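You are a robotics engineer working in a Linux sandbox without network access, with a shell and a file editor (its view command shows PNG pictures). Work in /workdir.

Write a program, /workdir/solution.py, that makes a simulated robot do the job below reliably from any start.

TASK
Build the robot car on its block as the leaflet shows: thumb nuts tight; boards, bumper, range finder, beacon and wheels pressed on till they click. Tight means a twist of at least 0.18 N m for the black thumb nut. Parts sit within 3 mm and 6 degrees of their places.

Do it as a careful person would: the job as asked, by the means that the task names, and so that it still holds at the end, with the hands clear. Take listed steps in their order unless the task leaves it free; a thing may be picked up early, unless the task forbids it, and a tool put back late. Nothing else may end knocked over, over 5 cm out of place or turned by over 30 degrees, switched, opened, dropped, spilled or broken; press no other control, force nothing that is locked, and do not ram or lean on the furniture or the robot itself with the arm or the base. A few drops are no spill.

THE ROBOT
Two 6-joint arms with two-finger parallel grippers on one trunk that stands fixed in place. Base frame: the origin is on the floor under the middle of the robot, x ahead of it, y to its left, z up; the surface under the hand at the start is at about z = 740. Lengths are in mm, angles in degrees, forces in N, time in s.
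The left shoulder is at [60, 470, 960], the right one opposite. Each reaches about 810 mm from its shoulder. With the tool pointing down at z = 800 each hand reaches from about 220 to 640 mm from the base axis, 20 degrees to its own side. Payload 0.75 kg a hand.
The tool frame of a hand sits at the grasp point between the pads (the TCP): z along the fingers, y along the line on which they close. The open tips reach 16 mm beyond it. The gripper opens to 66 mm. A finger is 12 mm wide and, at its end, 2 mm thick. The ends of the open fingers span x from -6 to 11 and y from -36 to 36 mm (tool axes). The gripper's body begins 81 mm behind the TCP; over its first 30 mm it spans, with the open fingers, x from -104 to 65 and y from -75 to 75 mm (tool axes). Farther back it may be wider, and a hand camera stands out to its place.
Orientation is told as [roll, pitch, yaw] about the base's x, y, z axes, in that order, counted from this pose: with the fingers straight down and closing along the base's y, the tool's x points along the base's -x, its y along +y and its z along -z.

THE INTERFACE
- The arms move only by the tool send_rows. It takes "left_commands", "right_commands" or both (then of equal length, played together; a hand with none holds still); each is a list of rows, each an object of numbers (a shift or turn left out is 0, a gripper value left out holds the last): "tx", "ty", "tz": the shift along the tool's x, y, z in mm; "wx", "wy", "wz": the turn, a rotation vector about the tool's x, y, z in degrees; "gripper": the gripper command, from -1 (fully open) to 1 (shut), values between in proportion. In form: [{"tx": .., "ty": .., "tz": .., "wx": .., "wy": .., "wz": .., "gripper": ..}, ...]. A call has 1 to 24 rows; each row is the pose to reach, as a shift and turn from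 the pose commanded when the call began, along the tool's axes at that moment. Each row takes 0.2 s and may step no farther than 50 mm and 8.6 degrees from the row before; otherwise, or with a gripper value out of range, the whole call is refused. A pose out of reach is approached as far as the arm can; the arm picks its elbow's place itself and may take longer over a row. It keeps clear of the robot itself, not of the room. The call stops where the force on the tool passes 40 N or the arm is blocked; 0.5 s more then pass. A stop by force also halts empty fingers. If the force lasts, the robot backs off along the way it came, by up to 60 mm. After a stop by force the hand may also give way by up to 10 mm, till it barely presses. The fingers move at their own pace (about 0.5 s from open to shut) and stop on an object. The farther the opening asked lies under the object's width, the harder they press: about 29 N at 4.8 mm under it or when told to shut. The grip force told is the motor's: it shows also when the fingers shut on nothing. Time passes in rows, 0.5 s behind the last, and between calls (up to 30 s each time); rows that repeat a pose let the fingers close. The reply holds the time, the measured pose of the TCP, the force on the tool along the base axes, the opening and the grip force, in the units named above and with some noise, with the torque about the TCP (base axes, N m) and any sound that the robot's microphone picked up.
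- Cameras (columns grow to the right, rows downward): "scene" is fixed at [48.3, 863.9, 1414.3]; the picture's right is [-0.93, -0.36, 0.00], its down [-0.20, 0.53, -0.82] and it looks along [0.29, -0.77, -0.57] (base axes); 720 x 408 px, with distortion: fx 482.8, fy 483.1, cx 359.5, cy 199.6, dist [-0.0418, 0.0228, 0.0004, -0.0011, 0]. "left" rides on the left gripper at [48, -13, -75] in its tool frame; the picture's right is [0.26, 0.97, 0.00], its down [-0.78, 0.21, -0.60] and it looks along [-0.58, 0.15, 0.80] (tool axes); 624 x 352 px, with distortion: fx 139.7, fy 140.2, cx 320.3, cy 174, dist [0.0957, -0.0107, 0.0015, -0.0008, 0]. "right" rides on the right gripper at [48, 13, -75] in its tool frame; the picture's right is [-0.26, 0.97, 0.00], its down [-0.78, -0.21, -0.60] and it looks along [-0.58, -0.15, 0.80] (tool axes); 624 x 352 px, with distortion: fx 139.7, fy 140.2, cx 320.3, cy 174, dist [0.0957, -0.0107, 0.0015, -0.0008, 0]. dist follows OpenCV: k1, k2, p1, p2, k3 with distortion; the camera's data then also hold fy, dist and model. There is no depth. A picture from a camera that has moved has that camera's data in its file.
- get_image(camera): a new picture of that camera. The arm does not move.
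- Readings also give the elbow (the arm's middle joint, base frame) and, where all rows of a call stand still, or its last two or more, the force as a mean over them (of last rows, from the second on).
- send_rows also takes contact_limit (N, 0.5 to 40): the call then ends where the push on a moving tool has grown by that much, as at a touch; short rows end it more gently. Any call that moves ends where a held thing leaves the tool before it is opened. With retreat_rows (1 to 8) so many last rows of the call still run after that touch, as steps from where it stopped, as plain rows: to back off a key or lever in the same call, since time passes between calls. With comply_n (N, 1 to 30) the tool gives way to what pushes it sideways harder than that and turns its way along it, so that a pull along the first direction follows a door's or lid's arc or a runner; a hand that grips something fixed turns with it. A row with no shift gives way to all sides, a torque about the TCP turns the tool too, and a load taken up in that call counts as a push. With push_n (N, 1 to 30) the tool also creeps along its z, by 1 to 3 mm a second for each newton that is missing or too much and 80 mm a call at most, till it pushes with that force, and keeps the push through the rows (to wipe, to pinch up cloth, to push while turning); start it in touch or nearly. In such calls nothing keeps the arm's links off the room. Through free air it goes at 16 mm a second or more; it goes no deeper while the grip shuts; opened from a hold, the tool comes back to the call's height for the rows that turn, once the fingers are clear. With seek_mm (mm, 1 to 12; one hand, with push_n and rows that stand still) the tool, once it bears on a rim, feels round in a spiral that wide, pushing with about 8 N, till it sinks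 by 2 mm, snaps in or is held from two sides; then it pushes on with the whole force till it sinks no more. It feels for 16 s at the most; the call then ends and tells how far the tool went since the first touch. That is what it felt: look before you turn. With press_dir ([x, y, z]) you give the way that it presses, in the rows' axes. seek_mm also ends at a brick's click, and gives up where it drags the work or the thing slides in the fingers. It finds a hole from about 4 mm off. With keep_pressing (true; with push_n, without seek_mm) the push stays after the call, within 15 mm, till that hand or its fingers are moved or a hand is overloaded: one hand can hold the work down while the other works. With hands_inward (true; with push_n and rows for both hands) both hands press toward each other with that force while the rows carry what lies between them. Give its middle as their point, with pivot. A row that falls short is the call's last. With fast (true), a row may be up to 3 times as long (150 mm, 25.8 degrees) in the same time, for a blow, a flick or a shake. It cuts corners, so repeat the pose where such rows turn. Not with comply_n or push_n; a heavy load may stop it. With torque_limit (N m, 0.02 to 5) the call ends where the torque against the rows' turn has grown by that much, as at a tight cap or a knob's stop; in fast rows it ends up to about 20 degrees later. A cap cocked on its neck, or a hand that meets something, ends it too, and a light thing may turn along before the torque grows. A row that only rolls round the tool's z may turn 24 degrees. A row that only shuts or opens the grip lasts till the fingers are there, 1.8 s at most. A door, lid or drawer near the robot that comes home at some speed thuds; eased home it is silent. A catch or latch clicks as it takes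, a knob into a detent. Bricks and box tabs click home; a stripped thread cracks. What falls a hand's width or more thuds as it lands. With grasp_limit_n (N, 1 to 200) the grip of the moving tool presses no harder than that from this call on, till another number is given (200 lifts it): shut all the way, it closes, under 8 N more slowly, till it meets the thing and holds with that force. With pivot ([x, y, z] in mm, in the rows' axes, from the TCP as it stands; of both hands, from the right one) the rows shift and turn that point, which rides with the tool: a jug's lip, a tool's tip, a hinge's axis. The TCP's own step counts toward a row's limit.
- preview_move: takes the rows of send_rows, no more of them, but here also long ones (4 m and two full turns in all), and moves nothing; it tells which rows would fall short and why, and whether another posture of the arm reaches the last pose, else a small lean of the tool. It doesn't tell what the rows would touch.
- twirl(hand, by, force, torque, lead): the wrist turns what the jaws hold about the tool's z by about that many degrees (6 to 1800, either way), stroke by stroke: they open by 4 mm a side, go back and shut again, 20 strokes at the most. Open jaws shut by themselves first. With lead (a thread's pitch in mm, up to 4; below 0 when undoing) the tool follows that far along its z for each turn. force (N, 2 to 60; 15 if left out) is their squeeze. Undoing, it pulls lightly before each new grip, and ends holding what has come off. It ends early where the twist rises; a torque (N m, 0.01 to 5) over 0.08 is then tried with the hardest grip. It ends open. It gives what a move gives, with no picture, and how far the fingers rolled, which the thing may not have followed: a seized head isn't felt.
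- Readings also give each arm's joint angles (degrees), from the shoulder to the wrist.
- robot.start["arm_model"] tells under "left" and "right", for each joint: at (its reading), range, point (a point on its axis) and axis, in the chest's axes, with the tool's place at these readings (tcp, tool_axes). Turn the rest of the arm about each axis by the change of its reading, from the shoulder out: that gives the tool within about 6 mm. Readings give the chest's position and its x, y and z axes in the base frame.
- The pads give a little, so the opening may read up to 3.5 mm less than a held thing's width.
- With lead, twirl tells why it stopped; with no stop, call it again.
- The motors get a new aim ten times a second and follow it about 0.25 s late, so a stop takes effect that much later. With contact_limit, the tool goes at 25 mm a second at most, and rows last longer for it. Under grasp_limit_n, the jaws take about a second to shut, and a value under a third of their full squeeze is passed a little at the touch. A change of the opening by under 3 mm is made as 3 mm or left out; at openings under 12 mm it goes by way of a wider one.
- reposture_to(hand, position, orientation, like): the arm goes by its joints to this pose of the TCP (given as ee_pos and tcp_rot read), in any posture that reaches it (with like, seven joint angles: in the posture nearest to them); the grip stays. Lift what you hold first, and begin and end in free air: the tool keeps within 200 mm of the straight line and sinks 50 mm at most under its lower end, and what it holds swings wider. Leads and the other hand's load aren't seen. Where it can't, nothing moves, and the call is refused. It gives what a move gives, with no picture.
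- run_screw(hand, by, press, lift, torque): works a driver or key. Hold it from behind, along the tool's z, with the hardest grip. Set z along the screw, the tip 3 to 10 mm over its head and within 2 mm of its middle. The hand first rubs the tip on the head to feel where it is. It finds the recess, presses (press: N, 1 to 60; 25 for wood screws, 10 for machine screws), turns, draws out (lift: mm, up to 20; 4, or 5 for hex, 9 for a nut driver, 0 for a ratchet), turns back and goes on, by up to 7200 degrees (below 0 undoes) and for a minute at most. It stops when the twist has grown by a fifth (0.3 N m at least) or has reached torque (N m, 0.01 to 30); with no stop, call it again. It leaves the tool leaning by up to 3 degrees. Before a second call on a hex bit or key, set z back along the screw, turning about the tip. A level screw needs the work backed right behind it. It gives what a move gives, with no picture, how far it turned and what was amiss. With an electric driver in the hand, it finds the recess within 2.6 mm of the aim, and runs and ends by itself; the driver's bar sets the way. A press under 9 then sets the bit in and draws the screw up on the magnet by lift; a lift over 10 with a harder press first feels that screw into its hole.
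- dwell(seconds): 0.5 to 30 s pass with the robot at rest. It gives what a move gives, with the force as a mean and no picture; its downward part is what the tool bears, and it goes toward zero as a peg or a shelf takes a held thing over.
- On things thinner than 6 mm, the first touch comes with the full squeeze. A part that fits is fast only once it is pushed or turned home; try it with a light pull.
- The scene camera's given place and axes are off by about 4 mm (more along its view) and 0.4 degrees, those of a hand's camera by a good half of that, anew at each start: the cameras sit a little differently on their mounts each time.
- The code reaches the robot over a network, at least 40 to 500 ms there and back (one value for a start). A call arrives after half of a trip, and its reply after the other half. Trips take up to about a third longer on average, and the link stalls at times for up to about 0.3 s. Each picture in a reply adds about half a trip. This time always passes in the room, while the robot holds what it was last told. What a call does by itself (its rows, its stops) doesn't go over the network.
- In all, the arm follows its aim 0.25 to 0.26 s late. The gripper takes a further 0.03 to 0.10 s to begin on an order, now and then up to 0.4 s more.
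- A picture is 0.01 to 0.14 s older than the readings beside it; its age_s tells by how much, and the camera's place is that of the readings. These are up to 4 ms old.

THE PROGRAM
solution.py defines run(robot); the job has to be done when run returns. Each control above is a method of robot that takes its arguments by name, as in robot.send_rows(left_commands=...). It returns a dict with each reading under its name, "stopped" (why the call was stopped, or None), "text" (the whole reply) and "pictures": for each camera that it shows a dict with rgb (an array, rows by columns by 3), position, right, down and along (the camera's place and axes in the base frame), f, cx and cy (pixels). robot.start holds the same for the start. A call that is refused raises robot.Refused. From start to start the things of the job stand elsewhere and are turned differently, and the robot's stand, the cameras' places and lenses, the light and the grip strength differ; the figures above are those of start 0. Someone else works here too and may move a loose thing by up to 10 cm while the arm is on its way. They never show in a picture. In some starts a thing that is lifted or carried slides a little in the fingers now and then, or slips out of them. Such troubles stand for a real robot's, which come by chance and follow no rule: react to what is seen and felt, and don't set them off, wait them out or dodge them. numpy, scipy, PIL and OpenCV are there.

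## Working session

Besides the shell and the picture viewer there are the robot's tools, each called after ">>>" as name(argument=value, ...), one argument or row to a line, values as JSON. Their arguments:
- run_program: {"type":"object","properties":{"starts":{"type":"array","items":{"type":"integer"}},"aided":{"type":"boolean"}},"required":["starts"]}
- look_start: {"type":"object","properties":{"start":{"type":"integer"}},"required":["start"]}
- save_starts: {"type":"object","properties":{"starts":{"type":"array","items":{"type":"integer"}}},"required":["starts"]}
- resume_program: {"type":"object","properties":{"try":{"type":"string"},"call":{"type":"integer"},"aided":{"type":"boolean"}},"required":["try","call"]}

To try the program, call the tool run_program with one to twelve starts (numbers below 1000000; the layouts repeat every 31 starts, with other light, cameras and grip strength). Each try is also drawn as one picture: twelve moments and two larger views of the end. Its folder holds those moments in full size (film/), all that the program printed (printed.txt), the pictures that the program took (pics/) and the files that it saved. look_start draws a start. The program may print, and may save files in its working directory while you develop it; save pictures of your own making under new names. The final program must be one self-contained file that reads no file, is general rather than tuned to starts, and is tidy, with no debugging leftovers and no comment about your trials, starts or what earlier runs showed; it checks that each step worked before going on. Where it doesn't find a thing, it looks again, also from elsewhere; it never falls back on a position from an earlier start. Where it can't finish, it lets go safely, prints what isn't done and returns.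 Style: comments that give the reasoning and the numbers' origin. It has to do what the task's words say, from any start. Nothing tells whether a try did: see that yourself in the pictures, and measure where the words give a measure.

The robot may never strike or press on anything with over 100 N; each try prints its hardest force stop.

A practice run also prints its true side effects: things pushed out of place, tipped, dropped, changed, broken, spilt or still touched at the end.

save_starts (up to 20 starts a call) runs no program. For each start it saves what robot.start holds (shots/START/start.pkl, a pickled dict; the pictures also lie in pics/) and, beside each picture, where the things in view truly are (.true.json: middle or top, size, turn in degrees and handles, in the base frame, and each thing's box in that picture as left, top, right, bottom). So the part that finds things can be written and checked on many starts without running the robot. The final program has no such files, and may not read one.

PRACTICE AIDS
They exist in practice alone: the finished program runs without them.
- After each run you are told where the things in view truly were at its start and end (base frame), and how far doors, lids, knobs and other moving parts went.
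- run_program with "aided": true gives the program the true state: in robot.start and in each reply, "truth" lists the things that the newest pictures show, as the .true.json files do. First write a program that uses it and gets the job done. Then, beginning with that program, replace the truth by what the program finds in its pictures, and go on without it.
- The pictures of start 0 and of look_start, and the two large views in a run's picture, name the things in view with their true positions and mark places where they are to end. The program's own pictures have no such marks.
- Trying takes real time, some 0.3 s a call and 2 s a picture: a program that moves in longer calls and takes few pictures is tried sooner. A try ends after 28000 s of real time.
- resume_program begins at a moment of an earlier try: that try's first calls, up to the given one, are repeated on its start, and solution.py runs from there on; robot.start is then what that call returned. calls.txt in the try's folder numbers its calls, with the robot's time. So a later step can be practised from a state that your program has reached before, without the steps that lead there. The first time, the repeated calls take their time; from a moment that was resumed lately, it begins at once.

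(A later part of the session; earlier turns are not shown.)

```bash
cd /workdir; cat src/e_arm.py
```

```text
# ----------------------------------------------------------------------------------------------
# An arm. Its joints are: waist, shoulder, elbow, forearm roll, wrist pitch, tool roll.
# ----------------------------------------------------------------------------------------------

SHOULDERS = {"left": np.array([60.0, 470.0, 960.0]), "right": np.array([60.0, -470.0, 960.0])}
UPPER_ARM, FOREARM, HAND, BEND = 305.85, 300.0, 199.7, 11.23      # from robot.start["arm_model"]
DOWN = np.diag([-1.0, 1.0, -1.0])                                 # the tool at roll, pitch, yaw 0
# Just inside the joints' ranges. The elbow also keeps off the stretched arm and the wrist pitch off
# zero, where the robot would be free to flip the posture.
LOWEST, HIGHEST = np.array([-170, -95, 24, -168, 20, -168]), np.array([170, 69.5, 170, 168, 120, 168])
LIMITS = LOWEST - 4, HIGHEST + (4, 0.7, 4, 4, 4, 4)      # for corrections and retreats, which aren't planned
JOINT_PACE = np.array([7, 4.5, 8, 12, 12, 16])      # degrees a row; faster moves trip the force stop
ROW_SHIFT, ROW_TURN, MOST_ROWS = 45.0, 7.7, 24      # 90 % of what a row may step
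# By how many degrees each joint usually trails its aim, measured in free air: by its sag, and by
# its friction against the way it went. At the shoulder both grow with the arm's reach.
LAG = np.array([[0, 0.11], [-1.3, 0.91], [-0.36, 0.36], [0, 0.26], [-0.05, 0.17], [0, 0.2]])
LAG_SPREAD = np.array([[0.02, 0.02], [0.12, 0.08], [0.08, 0.08], [0.15, 0.07], [0.12, 0.05], [0.08, 0.06]])
SCATTER = np.array([0.45, 0.45, 0.45, 0.12, 0.12, 0.12])      # of where the tool comes to rest
STIFFNESS = np.array([43, 265, 227, 10.4, 37, 10.4])          # N m per radian
FULLY_OPEN = 66.0
PLATFORM = (182, 878)       # x and z of its front edge, with the room that preview_move asks for


def links(side, q):
    """A point on each joint's axis, the axes, and the tool's pose."""
    waist = turn(Z * q[0])
    upper, fore = waist @ turn(Y * (q[1] + BEND)), waist @ turn(Y * (q[1] + q[2]))
    rolled = fore @ turn(Z * q[3])
    R = rolled @ turn(Y * q[4]) @ turn(Z * q[5])
    shoulder = SHOULDERS[side]
    elbow = shoulder + UPPER_ARM * upper[:, 2]
    wrist = elbow + FOREARM * fore[:, 2]
    return (np.array([shoulder, shoulder, elbow, wrist, wrist, wrist]),
            np.array([Z, waist[:, 1], waist[:, 1], fore[:, 2], rolled[:, 1], R[:, 2]]),
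            pose(wrist + HAND * R[:, 2], R))


def forward(side, q):
    return links(side, q)[2]


def backward(side, T, straightest=BEND):
    """The joint angles of a tool pose, or of an array of them, with the elbow up. If the elbow would
    have to be straighter than this, the tool falls short."""
    x, y, z = np.moveaxis(T[..., :3, 3] - HAND * T[..., :3, 2] - SHOULDERS[side], -1, 0)
    cosine = (x * x + y * y + z * z - UPPER_ARM ** 2 - FOREARM ** 2) / (2 * UPPER_ARM * FOREARM)
    elbow = np.arccos(np.clip(cosine, -1, np.cos(np.radians(straightest - BEND))))
    upper = np.arctan2(np.hypot(x, y), z) - np.arctan2(FOREARM * np.sin(elbow), UPPER_ARM + FOREARM * np.cos(elbow))
    waist = np.arctan2(y, x)
    cw, sw, cp, sp = np.cos(waist), np.sin(waist), np.cos(upper + elbow), np.sin(upper + elbow)
    under, beside, along = (np.stack(v, -1) for v in ((cw * cp, sw * cp, -sp), (-sw, cw, 0 * cw), (cw * sp, sw * sp, cp)))
    tool = np.einsum("...i,...ij->j...", along, T[..., :3, :3])
    roll = np.arctan2((beside * T[..., :3, 2]).sum(-1), (under * T[..., :3, 2]).sum(-1))
    q = np.stack([waist, upper, elbow, roll, np.arccos(np.clip(tool[2], -1, 1)), np.arctan2(tool[1], -tool[0])], -1)
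    return np.degrees(q) + (0, -BEND, BEND, 0, 0, 0)


def twists(side, q):
    """The six-step of the tool per degree of each joint, as columns."""
    points, axes, T = links(side, q)
    return np.r_[(np.radians(np.cross(axes, T[:3, 3] - points)) @ T[:3, :3]).T, (axes @ T[:3, :3]).T]


def leaning(side, position, lean=0.0, spin=0.0):
    """A tool pose whose fingers point down and, by lean, away from the shoulder."""
    away = heading(np.array(position) - SHOULDERS[side])
    return pose(position, turn(Z * away) @ turn(Y * -lean) @ DOWN @ turn(Z * spin))


def camera_pose(picture):
    u, _, v = np.linalg.svd(np.array([picture["right"], picture["down"], picture["along"]], float).T)
    return pose(picture["position"], u @ v)


class Failed(Exception):
    """A step didn't work, for the reason given."""


class Arm:
    """Moves the true tool, not the one that the motors tell of.

    A Kalman filter learns the difference from every picture. Its state is: an offset of each
    joint, a shift of the base, a fixed step at the tool (the camera's mount) and a step that only
    holds near the present posture. A second filter learns each joint's sag and friction, so that
    a move can be aimed beyond its goal by just what the joint will stay behind.
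    """

    LOCAL = np.array([0.4, 0.4, 0.4, 0.1, 0.1, 0.1])      # what joint offsets leave unexplained
    UNKNOWN = np.r_[[4, 2, 2, 2, 2, 2], [30, 30, 6], [1, 1, 1, 0.3, 0.3, 0.3], LOCAL]

    def __init__(self, robot, side):
        self.robot, self.side = robot, side
        self.forget()
        self.lag, self.lag_covariance = LAG.ravel().copy(), np.diag(LAG_SPREAD.ravel() ** 2)
        self.tool = Node("tool", np.eye(4))
        self.fingers = [Node("finger", np.eye(4), finger_model(s), self.tool) for s in SIDES]
        self.q, self.balance, self.blur, self.clicks = None, np.ones(3), 1.1, 0
        self.read(robot.start)
        self.aim, self.held = self.q.copy(), None
        self.told_mount = inverse(forward(side, self.q)) @ camera_pose(robot.start["pictures"][side])
        self.camera = Node("camera", self.told_mount, parent=self.tool)

    # What the readings mean.

    def forget(self):
        self.error, self.covariance = np.zeros(21), np.diag(self.UNKNOWN ** 2)

    def true_pose(self, q):
        e = self.error
        return shifted(forward(self.side, q + e[:6]), e[6:9]) @ step(e[9:15] + e[15:])

    def joints(self, T):
        """The readings at which the true tool has the pose T."""
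        e = self.error
        return backward(self.side, pose(-e[6:9]) @ T @ inverse(step(e[9:15] + e[15:])), LIMITS[0][2] + e[2]) - e[:6]

    def slack(self, T):
        """By how many degrees the joints keep off their limits at this pose."""
        q = self.joints(T)
        return np.minimum(q - LIMITS[0], LIMITS[1] - q).min()

    def over_platform(self, q, points):
        """How far these points of the tool keep from the arms' platform, as the robot reckons it."""
        return (apply(forward(self.side, q), points)[:, ::2] - PLATFORM).max(1).min()

    def call(self, control, **arguments):
        try:
            reply = getattr(self.robot, control)(**arguments)
        except self.robot.Refused as refusal:
            raise Failed(f"{control} was refused ({refusal})") from refusal
        self.clicks += any(line.startswith("heard") and "snap" in line for line in reply["text"].splitlines())
        return reply

    def read(self, reply):
        angles = Rotation.from_euler("xyz", reply[self.side + "_tcp_rot"], degrees=True)
        self.reply, self.width = reply, reply[self.side + "_grip_width"]
        self.stand(backward(self.side, pose(reply[self.side + "_ee_pos"], angles.as_matrix() @ DOWN)), self.width)

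    def stand(self, q, width):
        """Put the nodes where they are at these readings. The local error fades over 40 degrees."""
        if self.q is not None:
            kept = np.r_[np.ones(15), np.full(6, np.exp(-norm(q - self.q) / 40))]
            self.error *= kept
            self.covariance = self.covariance * np.outer(kept, kept) + np.diag((1 - kept ** 2) * self.UNKNOWN ** 2)
        self.q, self.tool.T = q, self.true_pose(q)
        for s, finger in zip(SIDES, self.fingers):
            finger.T = flat(0, s * width / 2, 0)

    def look(self):
        picture = self.call("get_image", camera=self.side)["pictures"][self.side]
        self.stand(backward(self.side, camera_pose(picture) @ inverse(self.told_mount)), self.width)
        return picture

    def view(self, picture=None):
        return View(picture or self.look(), self.camera, self.balance, self.blur)

    def sight(self, view, nodes, free, wanted, reaches=(6, 3), guess=None):
        """Fit a picture with the tool free too, and learn from where the tool turns out to be."""
        before = self.true_pose(self.q)
        J = np.c_[twists(self.side, self.q + self.error[:6]), np.r_[before[:3, :3].T, np.zeros((3, 3))],
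                  np.eye(6), np.eye(6)]
        S = J @ self.covariance @ J.T
        self.tool.expected, self.tool.covariance = before, S
        self.tool.T = before if guess is None else guess
        agreement = fit([view], nodes, [self.tool] + free, wanted, reaches)
        gain = self.covariance @ J.T @ np.linalg.inv(S)
        self.covariance = self.covariance - gain @ (S - self.tool.covariance) @ gain.T
        for _ in range(3):
            self.error = self.error + gain @ step_of(inverse(self.true_pose(self.q)) @ self.tool.T)
        return agreement

    # Moving.

    def balanced(self):
        """The aim at which the arm just carries itself where it is."""
        return self.q + self.trailing(self.q, np.zeros(6)) @ self.lag

    def anchor(self):
        """Make the commanded pose known again: rows count from it, and no reading tells it."""
        self.aim = self.balanced()
        T = forward(self.side, self.aim)
        angles = Rotation.from_matrix(T[:3, :3] @ DOWN).as_euler("xyz", degrees=True)
        self.read(self.call("reposture_to", hand=self.side, position=T[:3, 3].tolist(), orientation=angles.tolist(),
                            like=list(map(float, self.reply[self.side + "_joint angles"]))))

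    def rows(self, a, b):
        """How many rows the tool needs between two sets of joint angles."""
        six = step_of(inverse(forward(self.side, a)) @ forward(self.side, b))
        return max(norm(six[:3]) / ROW_SHIFT, norm(six[3:]) / ROW_TURN)

    def send(self, aims, width=None, **options):
        """Send joint aims as rows, in halves where they are too long. Returns why the robot stopped, or None."""
        aims = [q for a, b in zip([self.aim, *aims], aims)
                for q in ([(a + b) / 2, b] if self.rows(a, b) > 1.07 else [b])]
        for first in range(0, len(aims), MOST_ROWS):
            part, origin = aims[first:first + MOST_ROWS], inverse(forward(self.side, self.aim))
            rows = [dict(zip(("tx", "ty", "tz", "wx", "wy", "wz"), step_of(origin @ forward(self.side, q)).tolist()))
                    for q in part]
            if width is not None:
                for row in rows:
                    row["gripper"] = float(np.clip(1 - 2 * width / FULLY_OPEN, -1, 1))
            self.read(self.call("send_rows", **{self.side + "_commands": rows}, **options))
            self.aim = np.array(part[-1])
            if stopped := self.reply["stopped"] or ("out of reach" if "out of reach" in self.reply["text"] else None):
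                self.anchor()
                return stopped
        return None

    def follow(self, path, pace=1.0, width=None, free=True, **options):
        """Run through a list of joint readings, easing in and out. In free air, learn from the end."""
        path = np.vstack([path[0], np.clip(path[1:], *LIMITS)])
        rows = [max(self.rows(a, b), *np.abs(b - a) / JOINT_PACE, 1e-6) for a, b in zip(path, path[1:])]
        times = np.r_[0, np.cumsum(rows)] / (0.9 * pace)
        count = int(np.ceil(times[-1] + min(2.5, 1.5 * times[-1])))
        speed = np.minimum(3, np.minimum(np.arange(1, count + 1), np.arange(count, 0, -1)))
        at = np.cumsum(speed) / speed.sum() * times[-1]
        aims, last, way = [] if width is None else [self.aim], self.q, np.zeros(6)      # the jaws move first
        ahead = self.aim - self.q
        for q in np.array([np.interp(at, times, joint) for joint in path.T]).T:
            moves = np.abs(q - last) > 0.04
            way = np.where(moves, np.sign(q - last), way)
            ahead = np.where(moves, self.trailing(q, way) @ self.lag, ahead)
            last = np.where(moves, q, last)
            aims.append(np.minimum(last + ahead, HIGHEST + (6, 0.3, 6, 6, 5, 6)))
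        travel = norm((path[-1] - path[0])[:5])
        self.lag_covariance += np.diag((LAG_SPREAD * (1, 0.4)).ravel() ** 2) * (0.01 + travel / 100)
        stopped = self.send(aims + aims[-1:], width, **options)
        if free and not stopped:
            self.learn_lag(way)
        return stopped

    def learn_lag(self, way):
        """Each joint that has moved now trails its aim by its sag and half its dead band."""
        moved = np.nonzero(way)[0]
        H = self.trailing(self.q, way)[moved]
        to_joints = np.linalg.inv(twists(self.side, self.q))[moved] * SCATTER
        S = H @ self.lag_covariance @ H.T + to_joints @ to_joints.T + np.eye(len(moved)) * 0.06 ** 2
        gain = self.lag_covariance @ H.T @ np.linalg.inv(S)
        surprise = (self.aim - self.q)[moved] - H @ self.lag
        if surprise @ np.linalg.solve(S, surprise) < 25:          # else something was touched
            self.lag += gain @ surprise
            self.lag_covariance -= gain @ H @ self.lag_covariance

    def trailing(self, q, way):
        """The matrix that turns the lag's twelve numbers into degrees at each joint."""
        points, _, T = links(self.side, q)
        masses = np.array([points[2], points[3], T[:3, 3] - 130 * T[:3, 2]]) - points[0]
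        lever = (masses @ turn(Z * q[0])[:, 0]) @ (0.6, 0.55, 1.0) / 1000      # 1 near the full reach
        rows = np.c_[np.ones(6), way]
        rows[1] *= lever, 0.17 + 0.83 * lever
        return block_diag(*rows)

    def motions(self, q, point):
        """The shift of a point of the room that rides with the tool, and the turn, per degree of each joint."""
        points, axes, _ = links(self.side, q + self.error[:6])
        return np.r_[np.radians(np.cross(axes, point - self.error[6:9] - points)).T, axes.T]

    def bearing(self, q, point, force):
        """How far beyond q the joints have to aim for the tool to push with a force at a point."""
        return np.degrees(np.degrees(self.motions(q, point)[:3].T @ force / 1000) / STIFFNESS)

    def arc(self, goal, start=None):
        """The path on which all joints turn evenly."""
        return np.linspace(self.q if start is None else self.joints(start), self.joints(goal), 16)

    def line(self, goal, start=None):
        """The path on which the tool goes straight."""
        start = self.true_pose(self.q) if start is None else start
        six = step_of(inverse(start) @ goal)
        return np.array([self.joints(start @ step(six * share)) for share in np.linspace(0, 1, 12)])

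    def miss(self, goal, point=(0, 0, 0)):
        """How far a point of the tool is from where it would be at the goal, in the room's axes."""
        return apply(goal, point) - apply(self.tool.T, point)

    def settle(self, goal, tolerance=(0.3, 0.3, 0.6), point=(0, 0, 0), tries=6, free=True):
        for _ in range(tries):
            if norm(self.miss(goal, point) / tolerance) < 1 and norm(turn_of(inverse(goal) @ self.tool.T)) < 0.7:
                return True
            if self.follow(self.line(goal), 0.4, free=free):
                return False
        return norm(self.miss(goal, point) / tolerance) < 1

    def grip(self, width, **options):
        return self.send([self.aim], width, **options)
```

```bash
cd /workdir; cat src/b_models.py
```

```text
# ----------------------------------------------------------------------------------------------
# The kit. Sizes are measured from close pictures of the parts; colours are as they appear beside
# the table's top when that is balanced to TABLE. Each part is drawn as it sits in the car, whose
# frame has x toward the rear, y across and z up from the chassis; the origin is under its middle.
# ----------------------------------------------------------------------------------------------

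TABLE, WALL, PAPER, WOOD = (150, 168, 176), (185, 183, 175), (235, 233, 222), (195, 160, 110)
BLUE, BLACK, DARK = (62, 118, 195), (52, 52, 52), (42, 42, 42)
YELLOW, RIM, BRASS, ORANGE, AMBER = (222, 190, 28), (135, 110, 18), (147, 127, 68), (226, 112, 48), (215, 138, 45)
WHITE, LIGHT, GREY, STEEL = (225, 225, 220), (195, 195, 193), (146, 146, 148), (155, 150, 140)
RED, GREEN, PURPLE, CREAM = (165, 48, 48), (52, 76, 62), (96, 66, 106), (195, 186, 155)
SIDES = (-1, 1)


def mirrored(half):
    return half + [(x, -y) for x, y in half]


def bay(front, rear, side, leg, heights):
    """Four corner guides, 2 mm thick, round the space front..rear by -side..side."""
    return [wall for x, out in ((front, -1), (rear, 1)) for s in SIDES for wall in (
        box((x, x + 2 * out), (s * (side + 2), s * (side - leg)), heights, BLACK),
        box((x + 2 * out, x - leg * out), (s * side, s * (side + 2)), heights, BLACK))]


def chassis_model():
    end, narrow, wide, under = P(113), P(40), P(54.9), (P(-2.3), 0)
    neck, hip, rump, corner = P(-45), P(92), P(104), P(5.9)
    solids = [prism(mirrored([(-end, narrow - corner), (corner - end, narrow), (end - corner, narrow),
                              (end, narrow - corner)]), under, BLUE),
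              prism(mirrored([(P(-56.9), narrow), (neck, wide), (hip, wide), (rump, narrow)]), under, BLUE)]
    solids += bay(P(-110), P(-94), P(20.9), P(5.5), (0, P(5.1)))         # bumper
    solids += bay(P(-63.5), P(-18.5), P(22.4), P(7.5), (0, P(5.6)))  # driver board
    solids += bay(P(-11.6), P(21.5), P(29.9), P(8.5), (0, P(9)))       # cell pack
    nose, tail, inner, outer, high = P(24.2), P(91), P(31.9), P(51.9), (0, P(7.8))
    rails, slot, pitch, lane = ((P(44), P(51.9)), (P(71), P(89))), P(-28.5), P(20), P(45.5)
    for s in SIDES:                                                  # motor bays and slots
        solids += [box(xs, (s * inner, s * outer), high, BLACK) for xs in ((nose - 2, nose), (tail, tail + 2))]
        solids += [box(xs, (s * a, s * b), high, BLACK) for xs in rails
                   for a, b in ((inner - 2, inner), (outer, outer + 2))]
        solids += [box((slot + k * pitch - 5.5, slot + k * pitch + 5.5), (s * (lane - 1.5), s * (lane + 1.5)),
                       (0, 0.05), (120, 135, 145)) for k in range(3)]
    return solids


def stud_model():
    """Only the threaded ends can be seen well: the polished shanks mirror the chassis."""
    radius, ends = P(3.1), (P(44), P(57))
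    return [rod((s * 75, 0), radius, ends, LIGHT) for s in SIDES]


def block_model():
    floor, top, half, side, end, inner, outer = P(-43.7), P(-36.6), P(51.8), P(44.6), P(127.3), P(87), P(116.6)
    return [box((-end, end), (-half, half), (floor, top), WOOD)] + [
        box((s * inner, s * outer), (-side, side), (top, -3), WOOD) for s in SIDES]


def deck_model():
    top = P(4.6)
    solids = [prism(rounded((-114.5, 114.5), (-43, 43), P(6.1)), (0, top), LIGHT)]
    high = (top, P(9.7))
    solids += bay(P(-111.6), P(-93.5), P(15), P(5.5), high)          # range finder
    solids += bay(P(-58.6), P(-12.8), P(38.9), P(8.5), high)           # breadboard
    solids += bay(P(-3.9), P(58.6), P(39.8), P(8.6), high)               # controller board
    front, rear, side, tall = P(91.8), P(111), P(14.1), (top, P(22.7))   # battery pocket
    solids += [box(xs, (-side - 2, side + 2), tall, BLACK) for xs in ((front - 2, front), (rear, rear + 2))]
    solids += [box((front, rear), (s * side, s * (side + 2)), tall, BLACK) for s in SIDES]
    solids += [box((front, rear), (-side, side), (top, top + 0.05), (70, 70, 70))]      # its floor is in the shade
    centre = (P(-74.6), P(-30))                                      # beacon ring
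    inner, outer = circle(centre, P(6.6), 10), circle(centre, P(8.9), 10)
    solids += [prism([inner[k - 1], inner[k], outer[k - 1], outer[k]], high, BLACK) for k in range(10)]
    paint, y, barb, head, shaft = (top, top + 0.05), P(28.4), P(-74.1), P(9), P(3.1)
    solids += [prism([(P(-82.9), y), (barb, y - head), (barb, y + head)], paint, (215, 45, 40)),
               box((barb, P(-67.1)), (y - shaft, y + shaft), paint, (215, 45, 40))]
    return solids + [rod((s * 75, 0), 3.5, paint, (95, 90, 85)) for s in SIDES]


def stand_model():
    """The wooden H that the deck comes on, in the deck's frame."""
    return [box(xs, (-half, half), (-20, 0), WOOD) for xs, half in (((-74, -58), 25.5), ((-58, 45), 10), ((45, 61), 25.5))]


def motor_model(s):
    """s is the side of the car that it goes on; the long end of its shaft points there."""
    half, neck, can, cap, flats, strap = P(9.1), P(-4.6), P(-15.4), P(-25.6), P(8.5), P(9.2)

    def barrel(xs, radius, colour):
        return prism(np.clip(circle((0, 11), radius), (-flats, 0), (flats, 23)), xs, colour, 0)

    low, high, r = P(7.8), P(14.1), P(9.5)
    return [prism(rounded((neck, P(32.3)), (0, P(21.6)), 2.5), (-half, half), YELLOW, 1),
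            barrel((can, neck), P(10.3), YELLOW), barrel((cap, can), r, STEEL), barrel((P(-30.6), cap), r, DARK),
            box((P(-32.2), can), (-strap, strap), (low, high), (165, 165, 160)),
            rod((P(20.9), 11), 2.7, (s * P(-14), s * P(21.6)), WHITE, 1, 10)]


def clamp_model():
    half, under, top, block_end = P(11.2), 5, P(10), P(31)
    tab, inner, outer = P(5.9), P(16.1), P(39.9)
    return [prism(rounded((-half, half), (-51, 51), P(6.2)), (under, top), GREY),
            box((-half, half), (-block_end, block_end), (0, under), GREY),
            rod((0, 0), P(3.5), (top, top + 0.05), DARK)] + [
        box((-tab, tab), (s * inner, s * outer), (top, 18), (162, 162, 164)) for s in SIDES]


def cells_model():
    half, end, inside, apart, radius, top = P(14.8), P(28.9), P(24.5), P(8), P(7.3), P(29.6)
    return ([box((-half, half), (s * inside, s * end), (0, top), DARK) for s in SIDES]
            + [rod((s * apart, z), radius, (-inside, inside), CREAM, 1, 12) for z in (7.5, 22.4) for s in SIDES]
            + [box((-1.5, 1.5), (-inside, inside), (0, P(27.6)), DARK),
               box((-half, half), (-inside, inside), (P(12.1), P(19)), DARK)])


def driver_model():
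    half, top, high, blue, sink, caps = P(21.6), P(5.9), P(15.7), (62, 98, 165), P(11), P(14.7)
    sides, inner, outer, ring, radius = (P(1.6), P(12.1)), P(13.1), P(20.3), P(18.5), P(4.1)
    tips, spine, peak, paint = P(-21.2), P(-10.9), P(29.5), (top, top + 0.05)
    fins = [((tips, spine), (y - 0.55, y + 0.55)) for y in np.linspace(-sink, sink, 6)] + [((spine, P(-7.3)), (-sink, sink))]
    diodes, near, far = (P(-13.9), P(1)), P(14.9), P(18.7)
    return ([box((-half, half), (-half, half), (0, top - 1.5), (200, 190, 175)),
             box((-half, half), (-half, half), (top - 1.5, top), (140, 44, 44)),
             box((P(14), P(20.7)), (P(-14.5), P(1.4)), (top, high), blue)]
            + [box(xs, ys, zs, colour) for xs, ys in fins
               for zs, colour in (((top, peak - 0.05), (50, 42, 42)), ((peak - 0.05, peak), (105, 100, 95)))]
            + [rod(centre, radius, zs, colour, sides=10) for centre in ((P(3.5), P(-6.2)), (P(9.4), P(6.6)))
               for zs, colour in (((top, caps - 0.05), (85, 50, 50)), ((caps - 0.05, caps), (205, 203, 195)))]
            + [box(sides, (s * inner, s * outer), (top, high), blue) for s in SIDES]
            + [box(diodes, (s * near, s * far), paint, (70, 42, 42)) for s in SIDES]
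            + [rod((a * ring, b * ring), 2.6, paint, (150, 140, 130), sides=8) for a in SIDES for b in SIDES])


def bumper_model():
    half, under, end, strip = P(6.7), P(6.6), P(49.9), P(48.5)
    return [prism(rounded((-half, half), (-end, end), 2), (under, P(19.8)), ORANGE),
            box((P(-10.8), -half), (-strip, strip), (P(7.6), P(18.7)), BLACK),
            box((-7, 7), (-20, 20), (0, under), ORANGE)]


def spacer_model(length):
    return [rod((0, 0), P(7.8), (0, length), BRASS), rod((0, 0), P(3.4), (-0.05, length + 0.05), (70, 55, 25))]


def nut_model():
    under, top = P(5.2), P(14.9)
    return [rod((0, 0), P(12.7), (under, top), BLACK, sides=20), rod((0, 0), 7, (0, under), BLACK),
            rod((0, 0), 3, (-0.05, top + 0.05), (15, 15, 15))]


def controller_model():
    half, end, tray, top, header = P(30.3), P(38.9), 8, 9.6, P(17.7)
    x, y, r = P(11.4), P(7.6), P(7)
    return [box((-half, half), (-end, end), (0, tray), WHITE),
            box((P(-27), P(27.1)), (P(-35.9), P(36)), (tray, top), GREEN),
            box((P(-25.7), P(-23)), (P(-15.7), P(32.2)), (top, header), DARK),
            box((P(23.4), P(26)), (P(-6), P(32)), (top, header), DARK),
            box((P(-18.9), P(-7)), (P(-40), P(-23.9)), (top, P(20.4)), LIGHT),
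            box((P(10.2), P(20.7)), (P(-36), P(-27.1)), (top, P(19.2)), DARK),
            box((P(0.2), P(9.8)), (P(23.6), P(34)), (top, 12), STEEL),
            rod((P(14.3), P(-11)), 3.2, (top, 15), WHITE, sides=10),
            rod((P(13.1), P(-18.4)), 3.2, (top, 15), WHITE, sides=10),
            box((P(-3.7), P(0)), (P(-25), P(-14.1)), (top, 13), STEEL),
            prism([(x - r, y), (x + r, y), (x, y - r), (x, y + r)], (top, top + 1.5), (70, 70, 72))]


def breadboard_model():
    half, end, top, field, outer, hole_x, hole_y = P(22), P(38), P(9.9), P(29.1), P(19.3), P(16), P(33.3)
    paint, nub, nubs = (top, top + 0.05), P(20.3), (0, P(7))
    return ([box((-half, half), (-end, end), (0, top), WHITE),
             box((-2, 2), (-end - 1.5, -end), nubs, WHITE),
             box((-outer, outer), (-field, field), paint, (200, 200, 195)),
             box((-1.2, 1.2), (-field, field), (top, top + 0.1), (120, 120, 116))]
            + [box((-half - 1.5, -half), (s * nub - 2, s * nub + 2), nubs, WHITE) for s in SIDES]
            + [rod((a * hole_x, b * hole_y), 2.3, paint, (110, 108, 102), sides=8) for a in SIDES for b in SIDES])


def battery_model():
    half, end, top = P(8.5), P(13), P(46.1)
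    return [prism(rounded((-half, half), (-end, end), 2), (0, top), PURPLE),
            box((1.2 - half, half - 1.2), (1.2 - end, end - 1.2), (top, top + 0.05), BLACK)] + [
        rod((0, s * 6.4), 3.3, (top, top + 2), STEEL, sides=8) for s in SIDES]


def finder_model():
    foot, sole, back, board, half, plate = P(13.8), P(6.3), P(9.5), P(3.5), P(22.2), P(11.9)
    eye, level, radius, mesh, front = P(9.6), P(18.6), P(7.3), P(5.5), P(-8.9)
    return [box((back - 16, back), (-foot, foot), (0, sole), WHITE),
            box((board + 1.6, back), (-plate, plate), (sole, P(23.2)), WHITE),
            box((board, board + 1.6), (-half, half), (P(8.8), P(26.9)), (130, 48, 46))] + [
        solid for s in SIDES for solid in (rod((s * eye, level), radius, (front, board), (175, 175, 172), 0, 12),
                                           rod((s * eye, level), mesh, (front - 0.05, front), BLACK, 0, 12))]


def beacon_model():
    plug, base, radius, top = P(4.8), P(13.4), P(8.1), P(31.6)
    return [rod((0, 0), P(5.9), (0, plug), BLACK), rod((0, 0), P(8.9), (plug, base), BLACK),
            turned([(radius, base), (radius, top - 7), (0.85 * radius, top - 3.3), (0.5 * radius, top - 0.8),
                    (0.1, top)], AMBER)]


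def wheel_model():
    """About its axle."""
    half, shoulder, tread, wall, rim = P(12.7), P(10), P(32.5), P(29.7), P(25.7)
    return [turned([(wall, -half), (tread, -shoulder), (tread, shoulder), (wall, half)], (50, 49, 49), 1, 24),
            rod((0, 0), rim, (-half - 0.05, half + 0.05), RIM, 1, 24)]


def leaflet_model():
    """An A3 card, from the middle of its lower edge; it leans back by 30 degrees."""
    return [prism([(0, 0), (2, 0), (150.5, 257), (148.5, 257)], (-210, 210), PAPER, 1)]


def finger_model(s):
    """In the tool's axes, from the inner face of its tip; s is its side. The wedge comes first."""
    tip, waist, root, grey = 16, P(-32.4), P(-55.2), (62, 62, 62)
    back, front, thick = P(-2.5), P(7.8), P(0.6)
    back_waist, front_waist, inner_waist, outer_waist = P(-20), P(17.1), P(4.9), P(23.5)
    back_root, inner_root, outer_root = P(-28), P(7.2), P(26.9)
    at_waist = [(x, s * y, waist) for x in (back_waist, front_waist) for y in (inner_waist, outer_waist)]
    knuckle = circle((P(16.7), P(-49.4)), P(9.6), 12)
    return [Solid([(x, s * y, tip) for x in (back, front) for y in (0, thick)] + at_waist, grey),
            Solid(at_waist + [(x, s * y, root) for x in (back_root, 15) for y in (inner_root, outer_root)], grey),
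            prism(knuckle, (s * inner_root, s * outer_root), grey, 1),
            box((P(-19.5), P(18)), (s * P(7.7), s * P(27.2)), (-82, root), grey)]
```

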